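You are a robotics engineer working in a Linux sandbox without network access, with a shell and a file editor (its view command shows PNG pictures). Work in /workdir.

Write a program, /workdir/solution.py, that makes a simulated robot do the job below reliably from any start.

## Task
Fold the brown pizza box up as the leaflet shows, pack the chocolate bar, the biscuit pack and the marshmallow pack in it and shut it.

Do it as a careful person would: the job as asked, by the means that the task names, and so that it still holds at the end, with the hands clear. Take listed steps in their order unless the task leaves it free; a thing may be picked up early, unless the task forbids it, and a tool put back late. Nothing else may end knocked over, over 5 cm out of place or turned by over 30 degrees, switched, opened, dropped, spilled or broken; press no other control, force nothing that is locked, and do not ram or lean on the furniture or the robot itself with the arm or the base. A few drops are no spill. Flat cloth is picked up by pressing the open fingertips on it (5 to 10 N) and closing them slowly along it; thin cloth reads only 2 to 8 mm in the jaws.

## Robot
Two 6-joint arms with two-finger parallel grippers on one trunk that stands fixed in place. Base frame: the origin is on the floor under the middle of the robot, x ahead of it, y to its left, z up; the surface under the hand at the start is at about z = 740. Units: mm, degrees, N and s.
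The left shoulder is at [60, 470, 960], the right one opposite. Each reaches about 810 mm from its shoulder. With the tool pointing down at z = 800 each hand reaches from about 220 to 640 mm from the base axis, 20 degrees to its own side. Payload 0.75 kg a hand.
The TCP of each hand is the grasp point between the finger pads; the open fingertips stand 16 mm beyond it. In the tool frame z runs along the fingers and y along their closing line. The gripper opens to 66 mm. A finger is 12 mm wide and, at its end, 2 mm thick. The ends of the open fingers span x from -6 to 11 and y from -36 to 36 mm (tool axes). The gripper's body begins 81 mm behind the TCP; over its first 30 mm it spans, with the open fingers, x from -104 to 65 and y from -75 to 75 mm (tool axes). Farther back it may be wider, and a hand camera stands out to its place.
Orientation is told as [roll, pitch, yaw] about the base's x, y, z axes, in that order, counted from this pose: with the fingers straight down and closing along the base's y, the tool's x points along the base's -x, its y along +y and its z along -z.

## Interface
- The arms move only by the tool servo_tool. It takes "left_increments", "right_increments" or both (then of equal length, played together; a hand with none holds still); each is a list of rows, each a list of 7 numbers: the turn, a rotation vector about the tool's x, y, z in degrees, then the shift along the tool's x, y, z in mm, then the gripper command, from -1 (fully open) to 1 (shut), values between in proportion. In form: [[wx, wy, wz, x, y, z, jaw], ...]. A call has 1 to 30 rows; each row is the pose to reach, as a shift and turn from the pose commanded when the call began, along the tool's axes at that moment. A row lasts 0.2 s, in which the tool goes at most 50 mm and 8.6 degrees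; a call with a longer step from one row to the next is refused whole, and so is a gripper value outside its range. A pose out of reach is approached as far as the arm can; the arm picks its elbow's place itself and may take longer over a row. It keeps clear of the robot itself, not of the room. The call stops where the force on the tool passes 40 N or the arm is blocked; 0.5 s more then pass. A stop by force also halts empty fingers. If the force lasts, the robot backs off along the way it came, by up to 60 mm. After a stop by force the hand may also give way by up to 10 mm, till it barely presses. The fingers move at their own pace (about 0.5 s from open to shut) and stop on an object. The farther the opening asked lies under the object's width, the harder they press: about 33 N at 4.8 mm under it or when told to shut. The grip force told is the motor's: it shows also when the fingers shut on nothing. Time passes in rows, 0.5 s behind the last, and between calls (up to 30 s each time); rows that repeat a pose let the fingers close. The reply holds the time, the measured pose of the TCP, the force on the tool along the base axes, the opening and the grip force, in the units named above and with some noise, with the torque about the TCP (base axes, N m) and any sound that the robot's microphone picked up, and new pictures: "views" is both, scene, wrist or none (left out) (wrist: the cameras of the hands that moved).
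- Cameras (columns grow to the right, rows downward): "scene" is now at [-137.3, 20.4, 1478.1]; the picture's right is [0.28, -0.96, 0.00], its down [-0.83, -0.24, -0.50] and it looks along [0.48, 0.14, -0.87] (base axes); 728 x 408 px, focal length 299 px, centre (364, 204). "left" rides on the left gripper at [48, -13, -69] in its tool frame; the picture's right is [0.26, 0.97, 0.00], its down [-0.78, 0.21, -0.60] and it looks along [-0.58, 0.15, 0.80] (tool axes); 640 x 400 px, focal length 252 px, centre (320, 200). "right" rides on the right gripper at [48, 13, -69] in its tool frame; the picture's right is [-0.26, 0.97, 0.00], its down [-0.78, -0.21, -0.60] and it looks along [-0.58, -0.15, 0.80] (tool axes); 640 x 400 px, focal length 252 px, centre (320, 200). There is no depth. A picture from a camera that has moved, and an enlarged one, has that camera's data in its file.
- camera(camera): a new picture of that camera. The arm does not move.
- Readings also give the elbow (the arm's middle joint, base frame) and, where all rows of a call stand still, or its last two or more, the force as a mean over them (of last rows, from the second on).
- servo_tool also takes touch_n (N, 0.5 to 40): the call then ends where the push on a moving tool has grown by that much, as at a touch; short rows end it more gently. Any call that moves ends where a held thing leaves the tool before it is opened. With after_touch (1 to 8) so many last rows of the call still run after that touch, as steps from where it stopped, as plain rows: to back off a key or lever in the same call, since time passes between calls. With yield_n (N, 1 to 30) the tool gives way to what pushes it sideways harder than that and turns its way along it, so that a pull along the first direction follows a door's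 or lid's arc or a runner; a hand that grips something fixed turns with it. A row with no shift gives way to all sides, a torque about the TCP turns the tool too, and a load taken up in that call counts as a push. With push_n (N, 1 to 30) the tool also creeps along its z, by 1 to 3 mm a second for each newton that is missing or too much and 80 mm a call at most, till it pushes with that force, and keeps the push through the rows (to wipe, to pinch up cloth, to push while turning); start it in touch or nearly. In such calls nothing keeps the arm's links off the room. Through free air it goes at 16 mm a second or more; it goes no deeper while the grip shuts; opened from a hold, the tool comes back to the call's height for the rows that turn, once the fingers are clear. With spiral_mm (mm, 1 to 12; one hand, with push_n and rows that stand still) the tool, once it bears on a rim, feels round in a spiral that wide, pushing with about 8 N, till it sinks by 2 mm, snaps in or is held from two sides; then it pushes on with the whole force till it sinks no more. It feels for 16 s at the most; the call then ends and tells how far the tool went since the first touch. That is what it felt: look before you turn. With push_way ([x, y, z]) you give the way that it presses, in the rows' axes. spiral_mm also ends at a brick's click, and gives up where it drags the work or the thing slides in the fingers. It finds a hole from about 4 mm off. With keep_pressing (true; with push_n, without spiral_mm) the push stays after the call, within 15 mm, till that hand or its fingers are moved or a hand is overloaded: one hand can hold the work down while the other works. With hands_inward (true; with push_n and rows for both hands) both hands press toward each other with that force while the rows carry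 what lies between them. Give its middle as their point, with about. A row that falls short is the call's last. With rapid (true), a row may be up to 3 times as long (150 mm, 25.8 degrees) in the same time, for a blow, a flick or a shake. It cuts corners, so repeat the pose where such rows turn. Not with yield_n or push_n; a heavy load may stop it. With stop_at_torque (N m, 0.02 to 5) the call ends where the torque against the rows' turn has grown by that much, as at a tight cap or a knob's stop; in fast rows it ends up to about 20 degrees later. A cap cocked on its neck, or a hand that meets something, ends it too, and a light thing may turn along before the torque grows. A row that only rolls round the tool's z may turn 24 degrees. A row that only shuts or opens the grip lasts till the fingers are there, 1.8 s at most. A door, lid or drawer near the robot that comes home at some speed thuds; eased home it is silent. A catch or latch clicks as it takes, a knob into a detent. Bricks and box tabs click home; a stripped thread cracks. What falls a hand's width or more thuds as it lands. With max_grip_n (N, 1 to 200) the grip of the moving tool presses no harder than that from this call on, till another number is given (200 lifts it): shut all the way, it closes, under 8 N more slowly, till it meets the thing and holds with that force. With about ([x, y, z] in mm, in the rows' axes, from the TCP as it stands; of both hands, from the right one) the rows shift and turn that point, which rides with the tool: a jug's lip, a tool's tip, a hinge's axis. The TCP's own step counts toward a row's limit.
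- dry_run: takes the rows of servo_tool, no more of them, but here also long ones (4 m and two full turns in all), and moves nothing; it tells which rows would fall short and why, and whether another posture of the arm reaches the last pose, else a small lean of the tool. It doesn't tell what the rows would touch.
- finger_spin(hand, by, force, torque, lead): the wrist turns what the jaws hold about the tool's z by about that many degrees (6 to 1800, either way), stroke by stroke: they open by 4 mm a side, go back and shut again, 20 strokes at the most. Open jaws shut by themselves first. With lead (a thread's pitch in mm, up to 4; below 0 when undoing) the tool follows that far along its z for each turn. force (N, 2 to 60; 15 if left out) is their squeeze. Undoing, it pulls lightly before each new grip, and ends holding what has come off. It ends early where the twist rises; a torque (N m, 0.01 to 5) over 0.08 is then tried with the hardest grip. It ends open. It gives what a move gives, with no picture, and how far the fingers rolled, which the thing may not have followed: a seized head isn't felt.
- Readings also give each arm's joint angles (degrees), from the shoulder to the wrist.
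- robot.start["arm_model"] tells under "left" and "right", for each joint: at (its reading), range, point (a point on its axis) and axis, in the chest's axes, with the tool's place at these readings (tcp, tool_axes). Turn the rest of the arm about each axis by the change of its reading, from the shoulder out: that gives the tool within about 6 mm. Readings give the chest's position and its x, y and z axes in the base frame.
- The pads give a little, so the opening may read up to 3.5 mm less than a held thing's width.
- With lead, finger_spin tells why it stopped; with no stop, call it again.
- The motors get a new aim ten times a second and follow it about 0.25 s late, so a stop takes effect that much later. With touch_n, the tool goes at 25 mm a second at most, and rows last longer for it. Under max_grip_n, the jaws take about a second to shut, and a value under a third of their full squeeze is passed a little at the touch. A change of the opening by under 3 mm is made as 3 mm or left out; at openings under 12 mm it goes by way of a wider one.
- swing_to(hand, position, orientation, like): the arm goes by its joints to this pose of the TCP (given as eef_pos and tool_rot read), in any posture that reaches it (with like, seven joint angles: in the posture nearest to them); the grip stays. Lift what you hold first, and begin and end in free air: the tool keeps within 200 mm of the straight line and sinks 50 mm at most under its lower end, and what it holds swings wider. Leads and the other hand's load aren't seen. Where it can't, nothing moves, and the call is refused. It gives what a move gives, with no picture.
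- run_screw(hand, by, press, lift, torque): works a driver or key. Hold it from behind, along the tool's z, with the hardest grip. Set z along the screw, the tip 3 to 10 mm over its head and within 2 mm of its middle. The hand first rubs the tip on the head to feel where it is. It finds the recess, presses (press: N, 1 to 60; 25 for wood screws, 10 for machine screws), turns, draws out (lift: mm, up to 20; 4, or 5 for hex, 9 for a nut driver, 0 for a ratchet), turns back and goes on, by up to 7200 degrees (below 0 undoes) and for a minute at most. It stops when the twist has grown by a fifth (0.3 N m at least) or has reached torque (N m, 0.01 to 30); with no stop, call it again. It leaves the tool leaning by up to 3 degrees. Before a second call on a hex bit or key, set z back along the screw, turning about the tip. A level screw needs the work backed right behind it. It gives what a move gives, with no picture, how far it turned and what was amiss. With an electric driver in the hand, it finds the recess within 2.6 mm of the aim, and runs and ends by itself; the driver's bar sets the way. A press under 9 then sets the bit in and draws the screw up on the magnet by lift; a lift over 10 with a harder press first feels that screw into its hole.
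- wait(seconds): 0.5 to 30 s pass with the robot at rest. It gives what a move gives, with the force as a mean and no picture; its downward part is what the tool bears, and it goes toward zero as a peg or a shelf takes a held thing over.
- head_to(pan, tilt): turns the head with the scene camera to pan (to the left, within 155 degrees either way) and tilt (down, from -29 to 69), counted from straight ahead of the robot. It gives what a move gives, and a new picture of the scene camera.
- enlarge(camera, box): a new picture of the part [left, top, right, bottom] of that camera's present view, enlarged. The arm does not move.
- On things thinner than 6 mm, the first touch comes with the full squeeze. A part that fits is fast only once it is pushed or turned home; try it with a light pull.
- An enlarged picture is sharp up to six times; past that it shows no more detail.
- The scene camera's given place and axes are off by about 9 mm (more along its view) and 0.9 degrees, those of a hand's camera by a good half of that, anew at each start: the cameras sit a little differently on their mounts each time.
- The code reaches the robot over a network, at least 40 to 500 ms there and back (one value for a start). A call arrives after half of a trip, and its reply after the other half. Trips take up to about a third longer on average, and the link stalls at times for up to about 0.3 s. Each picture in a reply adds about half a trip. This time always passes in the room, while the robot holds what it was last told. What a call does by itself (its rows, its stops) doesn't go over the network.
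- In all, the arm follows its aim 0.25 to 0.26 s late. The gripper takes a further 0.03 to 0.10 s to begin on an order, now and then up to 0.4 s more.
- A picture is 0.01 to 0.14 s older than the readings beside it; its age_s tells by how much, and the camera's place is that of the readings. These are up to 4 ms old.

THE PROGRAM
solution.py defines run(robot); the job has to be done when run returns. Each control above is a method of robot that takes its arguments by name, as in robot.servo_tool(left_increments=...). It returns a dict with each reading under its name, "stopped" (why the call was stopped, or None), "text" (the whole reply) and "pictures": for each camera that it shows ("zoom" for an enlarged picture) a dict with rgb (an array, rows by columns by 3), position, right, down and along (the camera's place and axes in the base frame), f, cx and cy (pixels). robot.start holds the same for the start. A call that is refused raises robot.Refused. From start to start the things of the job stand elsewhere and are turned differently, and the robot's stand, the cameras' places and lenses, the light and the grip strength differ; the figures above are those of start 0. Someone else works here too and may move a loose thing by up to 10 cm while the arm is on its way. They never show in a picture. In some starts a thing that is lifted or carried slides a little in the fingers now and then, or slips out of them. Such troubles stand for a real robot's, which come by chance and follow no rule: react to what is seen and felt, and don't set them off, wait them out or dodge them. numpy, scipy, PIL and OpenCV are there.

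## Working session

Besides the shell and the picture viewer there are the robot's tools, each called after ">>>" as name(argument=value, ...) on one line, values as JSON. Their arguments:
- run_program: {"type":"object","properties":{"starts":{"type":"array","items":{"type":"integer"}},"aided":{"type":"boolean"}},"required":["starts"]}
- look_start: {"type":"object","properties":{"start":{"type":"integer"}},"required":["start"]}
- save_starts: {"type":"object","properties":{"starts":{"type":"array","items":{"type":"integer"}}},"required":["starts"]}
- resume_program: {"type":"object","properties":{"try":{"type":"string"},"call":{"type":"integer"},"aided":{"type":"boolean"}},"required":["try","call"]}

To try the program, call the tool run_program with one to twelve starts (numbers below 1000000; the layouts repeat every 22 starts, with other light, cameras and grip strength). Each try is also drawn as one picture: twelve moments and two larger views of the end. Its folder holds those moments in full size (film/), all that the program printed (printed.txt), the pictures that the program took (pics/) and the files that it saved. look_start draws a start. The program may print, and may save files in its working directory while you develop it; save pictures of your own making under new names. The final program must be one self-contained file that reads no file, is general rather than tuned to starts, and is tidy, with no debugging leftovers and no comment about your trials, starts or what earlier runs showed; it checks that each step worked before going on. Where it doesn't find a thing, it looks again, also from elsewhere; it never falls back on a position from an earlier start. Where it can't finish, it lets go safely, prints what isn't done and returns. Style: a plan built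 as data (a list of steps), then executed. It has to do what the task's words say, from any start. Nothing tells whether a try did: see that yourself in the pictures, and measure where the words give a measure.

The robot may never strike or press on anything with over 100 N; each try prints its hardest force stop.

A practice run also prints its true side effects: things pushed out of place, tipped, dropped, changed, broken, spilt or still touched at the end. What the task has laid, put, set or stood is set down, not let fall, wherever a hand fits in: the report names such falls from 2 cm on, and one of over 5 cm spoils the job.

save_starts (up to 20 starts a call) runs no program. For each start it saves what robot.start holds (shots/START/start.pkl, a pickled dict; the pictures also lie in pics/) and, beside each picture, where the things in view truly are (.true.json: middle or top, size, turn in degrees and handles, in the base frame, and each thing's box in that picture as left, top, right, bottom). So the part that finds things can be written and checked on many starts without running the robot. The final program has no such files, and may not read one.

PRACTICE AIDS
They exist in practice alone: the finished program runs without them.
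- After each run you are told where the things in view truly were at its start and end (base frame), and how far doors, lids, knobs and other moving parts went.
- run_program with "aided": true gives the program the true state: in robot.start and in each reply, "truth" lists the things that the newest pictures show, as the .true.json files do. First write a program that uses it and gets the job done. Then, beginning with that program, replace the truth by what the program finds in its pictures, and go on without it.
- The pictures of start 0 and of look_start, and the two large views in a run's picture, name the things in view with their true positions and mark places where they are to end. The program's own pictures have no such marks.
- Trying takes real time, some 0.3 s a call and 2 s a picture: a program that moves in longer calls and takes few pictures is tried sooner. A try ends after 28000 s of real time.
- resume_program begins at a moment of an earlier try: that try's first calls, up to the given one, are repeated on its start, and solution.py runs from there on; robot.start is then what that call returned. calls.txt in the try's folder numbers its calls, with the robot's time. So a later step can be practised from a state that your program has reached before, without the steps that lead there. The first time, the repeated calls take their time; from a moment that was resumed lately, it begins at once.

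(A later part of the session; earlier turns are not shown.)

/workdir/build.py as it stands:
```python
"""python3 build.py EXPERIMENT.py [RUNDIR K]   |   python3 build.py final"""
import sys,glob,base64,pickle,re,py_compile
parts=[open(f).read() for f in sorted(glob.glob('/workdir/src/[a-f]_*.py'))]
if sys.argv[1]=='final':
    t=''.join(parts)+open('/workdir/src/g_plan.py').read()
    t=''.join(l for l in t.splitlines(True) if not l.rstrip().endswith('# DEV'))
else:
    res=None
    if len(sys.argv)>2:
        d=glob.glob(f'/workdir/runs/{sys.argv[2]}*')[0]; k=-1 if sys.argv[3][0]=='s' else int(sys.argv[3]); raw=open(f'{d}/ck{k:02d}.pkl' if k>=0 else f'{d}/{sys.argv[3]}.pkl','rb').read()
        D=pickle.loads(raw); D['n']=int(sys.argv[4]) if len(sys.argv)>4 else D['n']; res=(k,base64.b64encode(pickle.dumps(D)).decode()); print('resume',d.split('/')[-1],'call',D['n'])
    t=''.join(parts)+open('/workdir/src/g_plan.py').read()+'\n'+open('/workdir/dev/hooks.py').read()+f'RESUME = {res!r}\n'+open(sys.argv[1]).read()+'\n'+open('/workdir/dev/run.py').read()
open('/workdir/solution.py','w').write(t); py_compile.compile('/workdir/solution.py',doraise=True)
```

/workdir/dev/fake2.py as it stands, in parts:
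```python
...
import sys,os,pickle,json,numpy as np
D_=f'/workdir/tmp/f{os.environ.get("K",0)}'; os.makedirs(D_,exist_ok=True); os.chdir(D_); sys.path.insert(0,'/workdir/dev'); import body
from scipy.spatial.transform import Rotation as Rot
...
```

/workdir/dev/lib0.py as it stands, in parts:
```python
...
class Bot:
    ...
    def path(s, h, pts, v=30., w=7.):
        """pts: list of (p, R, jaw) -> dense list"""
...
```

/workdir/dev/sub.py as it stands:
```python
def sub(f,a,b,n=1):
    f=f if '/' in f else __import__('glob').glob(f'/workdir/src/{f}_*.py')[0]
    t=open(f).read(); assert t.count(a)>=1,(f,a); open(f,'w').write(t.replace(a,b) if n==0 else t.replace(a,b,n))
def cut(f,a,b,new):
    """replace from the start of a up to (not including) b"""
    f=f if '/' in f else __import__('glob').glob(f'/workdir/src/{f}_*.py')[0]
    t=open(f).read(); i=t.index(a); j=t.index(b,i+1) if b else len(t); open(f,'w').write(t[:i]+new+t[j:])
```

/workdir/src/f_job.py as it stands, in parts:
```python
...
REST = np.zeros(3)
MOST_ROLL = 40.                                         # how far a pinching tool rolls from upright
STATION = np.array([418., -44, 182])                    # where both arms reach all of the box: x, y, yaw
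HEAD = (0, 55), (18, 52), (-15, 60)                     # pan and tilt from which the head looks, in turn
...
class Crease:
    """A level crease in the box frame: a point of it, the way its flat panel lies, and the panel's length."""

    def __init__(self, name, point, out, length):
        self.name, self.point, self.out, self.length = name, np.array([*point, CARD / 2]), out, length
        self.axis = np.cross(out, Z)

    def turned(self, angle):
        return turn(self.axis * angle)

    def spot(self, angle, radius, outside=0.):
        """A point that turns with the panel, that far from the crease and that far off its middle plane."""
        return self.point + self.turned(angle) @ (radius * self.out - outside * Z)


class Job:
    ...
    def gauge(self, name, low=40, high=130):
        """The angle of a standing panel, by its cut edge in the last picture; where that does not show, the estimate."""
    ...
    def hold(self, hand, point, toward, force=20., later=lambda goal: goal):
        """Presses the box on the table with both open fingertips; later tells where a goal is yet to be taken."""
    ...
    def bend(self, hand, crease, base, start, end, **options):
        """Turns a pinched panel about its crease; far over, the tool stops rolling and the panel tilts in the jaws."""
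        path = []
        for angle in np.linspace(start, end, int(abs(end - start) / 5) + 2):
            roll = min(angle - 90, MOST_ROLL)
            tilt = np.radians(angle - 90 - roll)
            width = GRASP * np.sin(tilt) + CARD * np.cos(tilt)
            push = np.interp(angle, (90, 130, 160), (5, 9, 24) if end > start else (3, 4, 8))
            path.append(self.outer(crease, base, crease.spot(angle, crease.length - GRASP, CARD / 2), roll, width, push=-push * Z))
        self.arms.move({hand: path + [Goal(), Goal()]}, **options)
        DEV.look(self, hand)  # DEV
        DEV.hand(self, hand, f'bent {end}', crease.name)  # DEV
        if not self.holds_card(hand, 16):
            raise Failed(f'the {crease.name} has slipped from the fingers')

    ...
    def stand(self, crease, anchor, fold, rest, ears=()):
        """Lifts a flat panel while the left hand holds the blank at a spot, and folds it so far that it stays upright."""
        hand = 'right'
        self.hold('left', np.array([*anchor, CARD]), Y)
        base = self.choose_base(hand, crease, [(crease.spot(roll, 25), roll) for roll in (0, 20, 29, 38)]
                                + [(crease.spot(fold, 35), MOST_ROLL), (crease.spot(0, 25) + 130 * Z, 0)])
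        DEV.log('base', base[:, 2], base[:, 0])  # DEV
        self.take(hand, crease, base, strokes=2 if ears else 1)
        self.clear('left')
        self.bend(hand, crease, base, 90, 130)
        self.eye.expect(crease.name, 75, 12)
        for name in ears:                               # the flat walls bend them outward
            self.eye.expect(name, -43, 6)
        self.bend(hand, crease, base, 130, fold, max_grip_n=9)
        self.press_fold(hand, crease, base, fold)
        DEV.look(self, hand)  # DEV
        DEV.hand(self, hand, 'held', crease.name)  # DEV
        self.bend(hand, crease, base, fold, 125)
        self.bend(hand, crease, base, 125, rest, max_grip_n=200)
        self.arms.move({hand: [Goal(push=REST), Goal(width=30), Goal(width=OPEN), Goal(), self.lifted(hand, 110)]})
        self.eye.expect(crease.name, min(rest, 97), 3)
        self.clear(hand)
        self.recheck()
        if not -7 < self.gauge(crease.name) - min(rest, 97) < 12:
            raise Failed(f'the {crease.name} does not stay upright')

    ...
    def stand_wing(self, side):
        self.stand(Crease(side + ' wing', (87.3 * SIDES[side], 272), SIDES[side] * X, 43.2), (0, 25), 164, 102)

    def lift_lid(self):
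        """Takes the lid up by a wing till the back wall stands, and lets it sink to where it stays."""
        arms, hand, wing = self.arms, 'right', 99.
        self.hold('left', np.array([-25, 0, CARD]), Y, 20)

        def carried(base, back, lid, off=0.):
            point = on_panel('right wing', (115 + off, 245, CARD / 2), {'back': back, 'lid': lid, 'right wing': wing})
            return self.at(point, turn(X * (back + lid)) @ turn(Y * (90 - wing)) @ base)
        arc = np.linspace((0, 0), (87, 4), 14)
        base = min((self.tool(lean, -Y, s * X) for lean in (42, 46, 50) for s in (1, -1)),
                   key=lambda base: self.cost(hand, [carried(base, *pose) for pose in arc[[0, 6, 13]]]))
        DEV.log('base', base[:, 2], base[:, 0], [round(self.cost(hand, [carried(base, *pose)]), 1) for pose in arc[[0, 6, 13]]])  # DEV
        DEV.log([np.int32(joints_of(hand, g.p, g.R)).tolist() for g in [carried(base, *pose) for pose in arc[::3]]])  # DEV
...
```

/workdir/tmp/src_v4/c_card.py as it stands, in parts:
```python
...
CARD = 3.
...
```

```bash
cd /workdir && for s in 44 51 68; do ./S 072_start$s '(bent|excess|held|gauge|pinched).* (lw|rw|left wing|right wing|ls|left side|rs|right side) ' 130 | cut -c1-110; done | awk '{print}' | head -120
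```

```text
# 072_start44
49 pinched r [92 36 42] [92 36 42] F [3 3 0] w 0.0 g 20.6 rs 0.1
64 pinched r [95 34 42] [93 34 42] F [3 3 0] w 2.0 g 29.1 rs 86.0
68 bent 130 r [67 36 32] [65 36 30] F [6 2 5] w 2.0 g 28.8 rs 129.4
70 bent 162 r [57 34 23] [51 34 17] F [5 5 26] w 8.2 g 10.4 rs 145.3
71 excess 7.3 r [57 34 23] [51 34 17] F [5 5 26] w 8.2 g 10.4 rs 145.7
73 excess 5.3 r [56 34 21] [49 34 15] F [2 2 26] w 8.2 g 10.4 rs 149.0
75 excess 3.6 r [55 34 19] [48 34 14] F [1 1 27] w 8.2 g 11.0 rs 151.4
77 excess 1.3 r [54 34 17] [48 34 12] F [2 0 29] w 7.4 g 8.3 rs 155.2
79 excess -2.3 r [52 34 13] [46 34 8] F [1 -1 26] w 7.8 g 9.7 rs 161.1
81 held r [52 34 12] [46 34 7] F [0 -2 24] w 8.2 g 9.7 rs 162.1
83 bent 125 r [67 35 32] [65 35 31] F [-6 -4 0] w 2.3 g 7.5 rs 126.0
85 bent 92 r [90 36 39] [88 36 39] F [-3 -4 1] w 2.0 g 29.3 rs 92.6
88 gauge right side 89.7 0.12 91.0 92.5
108 pinched r [-91 57 38] [-91 57 38] F [-7 -3 -3] w 0.0 g 22.5 ls 2.3
122 pinched r [-91 57 38] [-91 57 38] F [-7 -2 -3] w 0.0 g 22.9 ls 10.2
139 pinched r [-91 56 38] [-93 56 38] F [-9 -5 -5] w 2.0 g 25.8 ls 88.7
143 bent 130 r [-65 58 29] [-66 58 30] F [0 0 4] w 2.0 g 25.7 ls 128.9
145 bent 162 r [-57 58 21] [-60 58 24] F [-3 -3 18] w 4.3 g 10.6 ls 141.7
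146 excess 8.1 r [-57 58 21] [-60 58 24] F [-3 -3 18] w 4.3 g 10.6 ls 142.1
148 excess 6.2 r [-55 59 18] [-59 59 22] F [-6 -5 19] w 5.5 g 10.4 ls 145.3
150 excess 5.0 r [-53 58 17] [-58 59 20] F [-6 -6 22] w 5.9 g 11.9 ls 147.5
152 excess 3.8 r [-52 59 15] [-56 59 19] F [-7 -7 24] w 6.2 g 10.4 ls 149.7
154 excess 2.0 r [-49 60 13] [-55 60 17] F [-8 -8 25] w 7.4 g 10.7 ls 152.3
156 excess -2.0 r [-45 61 8] [-52 60 13] F [-6 -7 25] w 9.0 g 10.1 ls 159.9
158 held r [-44 61 6] [-51 61 12] F [-3 -4 27] w 9.4 g 10.0 ls 161.9
160 bent 125 r [-65 59 30] [-67 59 31] F [0 0 0] w 2.3 g 8.0 ls 125.7
162 bent 92 r [-86 58 40] [-88 58 40] F [5 2 1] w 2.0 g 28.9 ls 91.0
165 gauge left side 91.8 0.11 92.7 91.0
194 gauge right side 88.2 0.12 90.3 90.7
210 gauge left side 91.2 0.11 92.2 90.7
226 gauge right side 88.1 0.12 91.0 90.9
242 gauge left side 92.4 0.12 92.9 91.8
333 pinched r [-87 273 31] [-87 273 31] F [-7 -3 -2] w 0.0 g 20.6 lw 2.7
349 pinched r [-92 273 36] [-90 273 36] F [-7 -2 0] w 2.3 g 29.1 lw 81.4
353 bent 130 r [-68 271 29] [-67 271 28] F [1 0 7] w 2.0 g 28.8 lw 129.3
355 bent 166 r [-52 273 6] [-48 273 2] F [0 0 13] w 5.5 g 9.4 lw 171.9
356 excess -5.1 r [-52 273 6] [-48 273 2] F [0 0 13] w 5.5 g 9.4 lw 171.9
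358 held r [-52 273 6] [-48 273 2] F [-2 0 9] w 5.5 g 9.7 lw 171.8
360 bent 125 r [-69 273 27] [-67 273 26] F [-1 0 1] w 2.7 g 8.5 lw 135.5
362 bent 104 r [-81 272 36] [-79 272 36] F [3 2 3] w 2.0 g 29.0 lw 109.9
365 gauge left wing 103.0 0.14 103.3 102.4
383 pinched r [88 273 32] [88 273 32] F [3 2 0] w 0.0 g 22.8 rw 2.5
400 pinched r [90 271 33] [88 271 33] F [4 1 0] w 2.0 g 28.9 rw 88.0
404 bent 130 r [69 272 25] [68 272 24] F [7 2 3] w 2.0 g 28.4 rw 129.6
406 bent 166 r [60 272 9] [53 272 4] F [6 1 18] w 9.0 g 8.5 rw 164.7
407 excess -1.4 r [60 272 9] [53 272 4] F [6 1 18] w 9.0 g 8.5 rw 164.7
409 held r [60 272 10] [53 272 3] F [8 2 17] w 9.4 g 8.7 rw 164.7
411 bent 125 r [70 272 26] [68 272 24] F [1 0 0] w 2.3 g 6.7 rw 125.2
413 bent 104 r [81 273 30] [79 273 30] F [-4 -2 0] w 2.0 g 28.7 rw 104.4
416 gauge right wing 96.7 0.14 97.0 97.9
# 072_start51
47 pinched r [90 36 41] [90 36 41] F [4 4 0] w 0.0 g 20.8 rs 0.0
62 pinched r [94 35 41] [91 35 41] F [5 5 1] w 2.1 g 26.5 rs 87.9
66 bent 130 r [66 37 30] [65 37 29] F [7 5 5] w 1.8 g 26.5 rs 130.1
68 bent 162 r [56 35 22] [49 35 16] F [8 8 27] w 9.4 g 9.9 rs 144.9
69 excess 6.5 r [56 35 22] [49 35 16] F [8 8 27] w 9.4 g 9.9 rs 144.9
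71 excess 4.8 r [55 35 20] [47 35 14] F [8 5 29] w 9.8 g 10.4 rs 148.3
73 excess 3.3 r [54 35 19] [47 35 13] F [6 3 29] w 9.4 g 9.9 rs 150.5
75 excess 1.4 r [53 35 17] [46 35 11] F [2 0 29] w 9.4 g 9.7 rs 153.4
77 excess -1.7 r [52 35 14] [45 35 8] F [2 -1 27] w 8.8 g 6.8 rs 158.7
79 held r [52 35 11] [46 35 6] F [0 -1 22] w 8.0 g 7.5 rs 162.0
81 bent 125 r [67 36 32] [65 36 30] F [-4 -3 0] w 2.4 g 7.0 rs 125.4
83 bent 92 r [90 36 39] [88 36 39] F [-4 -2 0] w 1.8 g 26.6 rs 92.9
86 gauge right side 90.0 0.1 91.8 92.9
107 pinched r [-92 57 39] [-92 57 39] F [-8 -3 -3] w 0.0 g 20.3 ls 0.1
124 pinched r [-91 56 39] [-91 56 39] F [-8 -3 -3] w 0.0 g 21.8 ls 0.0
142 pinched r [-92 56 38] [-92 56 38] F [-7 -4 -3] w 0.0 g 20.8 ls 1.4
159 pinched r [-91 56 37] [-91 56 37] F [-6 -3 -3] w 0.0 g 19.6 ls 2.9
178 pinched r [-91 58 38] [-91 58 38] F [-7 -3 -4] w 0.0 g 21.4 ls 10.0
223 pinched r [-95 58 37] [-93 58 37] F [-9 -6 -2] w 2.1 g 27.2 ls 88.0
227 bent 130 r [-64 57 31] [-63 57 30] F [0 0 2] w 2.1 g 27.3 ls 127.6
229 bent 162 r [-57 57 24] [-54 57 21] F [-3 0 17] w 4.2 g 11.2 ls 141.6
230 excess 8.3 r [-57 57 24] [-54 57 21] F [-3 0 17] w 4.2 g 11.2 ls 141.7
232 excess 6.8 r [-56 57 22] [-52 57 19] F [-1 0 19] w 5.2 g 10.0 ls 144.5
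234 excess 5.2 r [-55 58 21] [-50 58 17] F [-5 -3 20] w 5.9 g 9.5 ls 147.6
236 excess 3.9 r [-54 58 19] [-48 58 15] F [-4 -1 22] w 7.0 g 9.0 ls 149.8
238 excess 2.1 r [-53 58 18] [-47 58 12] F [-4 -4 23] w 8.0 g 9.4 ls 152.7
240 excess -0.5 r [-51 58 15] [-45 58 10] F [-6 -4 23] w 8.4 g 10.8 ls 157.7
242 held r [-49 59 12] [-42 59 6] F [-5 -4 23] w 9.4 g 10.0 ls 162.4
244 bent 125 r [-65 57 31] [-63 57 30] F [0 0 0] w 2.4 g 7.5 ls 126.3
246 bent 92 r [-89 57 43] [-87 57 43] F [7 5 0] w 1.8 g 27.7 ls 90.2
249 gauge left side 90.9 0.1 92.1 90.0
265 gauge right side 88.7 0.11 91.1 91.5
281 gauge left side 92.2 0.09 93.1 91.1
311 gauge right side 88.9 0.11 91.0 91.8
327 gauge left side 91.8 0.1 92.5 90.8
442 pinched r [-88 272 30] [-88 272 30] F [-7 -2 -2] w 0.0 g 21.2 lw 7.1
458 pinched r [-90 273 34] [-88 273 34] F [-7 -3 -1] w 2.1 g 27.0 lw 85.7
462 bent 130 r [-66 272 28] [-64 272 26] F [-1 -1 4] w 1.8 g 26.7 lw 128.7
464 bent 166 r [-53 273 7] [-47 273 2] F [1 -1 13] w 7.3 g 8.0 lw 169.1
465 excess -4.1 r [-53 273 7] [-47 273 2] F [1 -1 13] w 7.3 g 8.0 lw 169.1
467 held r [-52 273 7] [-47 273 2] F [2 1 10] w 7.3 g 7.9 lw 168.9
469 bent 125 r [-69 273 28] [-67 273 26] F [0 0 2] w 2.4 g 7.6 lw 127.5
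471 bent 104 r [-80 273 34] [-78 273 33] F [2 1 2] w 1.8 g 26.9 lw 104.5
474 gauge left wing 101.1 0.13 101.6 100.3
508 pinched r [89 273 31] [89 273 31] F [3 2 0] w 0.0 g 18.6 rw 0.0
525 pinched r [88 274 31] [88 274 31] F [4 2 1] w 0.0 g 21.0 rw 6.9
541 pinched r [89 272 30] [92 272 30] F [5 2 1] w 2.4 g 19.0 rw 88.2
545 bent 130 r [68 272 22] [69 272 23] F [6 1 2] w 2.1 g 17.6 rw 129.4
547 bent 166 r [53 272 3] [60 272 8] F [7 2 24] w 9.1 g 10.7 rw 164.0
548 excess -2.3 r [53 272 3] [60 272 8] F [7 2 24] w 9.1 g 10.7 rw 164.0
550 held r [53 272 3] [59 272 9] F [5 1 19] w 9.1 g 10.3 rw 164.0
552 bent 125 r [69 272 22] [71 272 23] F [-4 -1 0] w 2.4 g 8.2 rw 125.9
554 bent 104 r [80 272 28] [81 272 28] F [-1 0 -2] w 1.8 g 27.0 rw 104.7
557 gauge right wing 96.1 0.13 97.1 97.4
# 072_start68
53 pinched r [96 35 40] [93 35 40] F [5 4 1] w 2.4 g 21.7 rs 85.4
57 bent 130 r [65 34 32] [64 34 31] F [3 1 5] w 1.9 g 21.7 rs 129.6
59 bent 162 r [55 33 23] [49 32 18] F [4 4 26] w 7.4 g 9.0 rs 145.1
60 excess 7.1 r [55 33 23] [49 32 18] F [4 4 26] w 7.4 g 9.0 rs 146.2
62 excess 4.5 r [54 33 20] [48 32 15] F [1 2 26] w 7.2 g 9.2 rs 149.5
64 excess 3.2 r [52 32 19] [47 32 14] F [-1 -1 28] w 7.4 g 9.1 rs 152.8
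66 excess -0.5 r [51 33 15] [45 33 10] F [0 -1 26] w 7.7 g 11.0 rs 158.9
68 held r [51 33 13] [44 33 7] F [-1 -3 21] w 8.6 g 10.0 rs 161.4
70 bent 125 r [67 36 30] [65 36 29] F [-7 -3 1] w 2.4 g 8.3 rs 126.4
72 bent 92 r [91 36 37] [89 36 37] F [-2 -3 0] w 1.9 g 22.2 rs 93.0
75 gauge right side 90.1 0.12 91.5 92.9
95 pinched r [-91 58 39] [-91 58 39] F [-8 -3 -3] w 0.0 g 16.6 ls 0.1
111 pinched r [-90 57 39] [-90 57 39] F [-8 -2 -3] w 0.0 g 15.3 ls 1.3
```

```bash
cd /workdir && cat > tmp/e.py <<'EOF'
import sys; sys.path.insert(0,'/workdir/dev')
from sub import *
sub('f',"MOST_ROLL = 40.                                         # how far a pinching tool rolls from upright\n","")
sub('f','''the way its flat panel lies, and the panel's length."""

    def __init__(self, name, point, out, length):
        self.name, self.point, self.out, self.length = name, np.array([*point, CARD / 2]), out, length
        self.axis = np.cross(out, Z)
''','''the way its flat panel lies, the panel's length,
    and how far from upright a tool that pinches the panel has room to roll."""

    def __init__(self, name, point, out, length, most_roll=40):
        self.name, self.point, self.out, self.length = name, np.array([*point, CARD / 2]), out, length
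        self.axis, self.most_roll = np.cross(out, Z), most_roll
''')
sub('f',"roll = min(angle - 90, MOST_ROLL)","roll = min(angle - 90, crease.most_roll)")
sub('f',"(crease.spot(fold, 35), MOST_ROLL)","(crease.spot(fold, 35), crease.most_roll)")
sub('f',"SIDES[side] * X, 43.2), (0, 25), 164, 102)","SIDES[side] * X, 43.2, 35), (0, 25), 164, 102)")
sub('f',"        self.hold('left', np.array([-25, 0, CARD]), Y, 20)\n","        self.gauge('left wing')\n        self.hold('left', np.array([-25, 0, CARD]), Y, 20)\n")
EOF
python3 tmp/e.py && python3 build.py dev/all.py && K=1 python3 dev/fake2.py 3; grep -E "TROUBLE|END" tmp/f1/log.txt
```

```text
start 3 calls 459 pics 155 s 743  
459 END t 0.0
```

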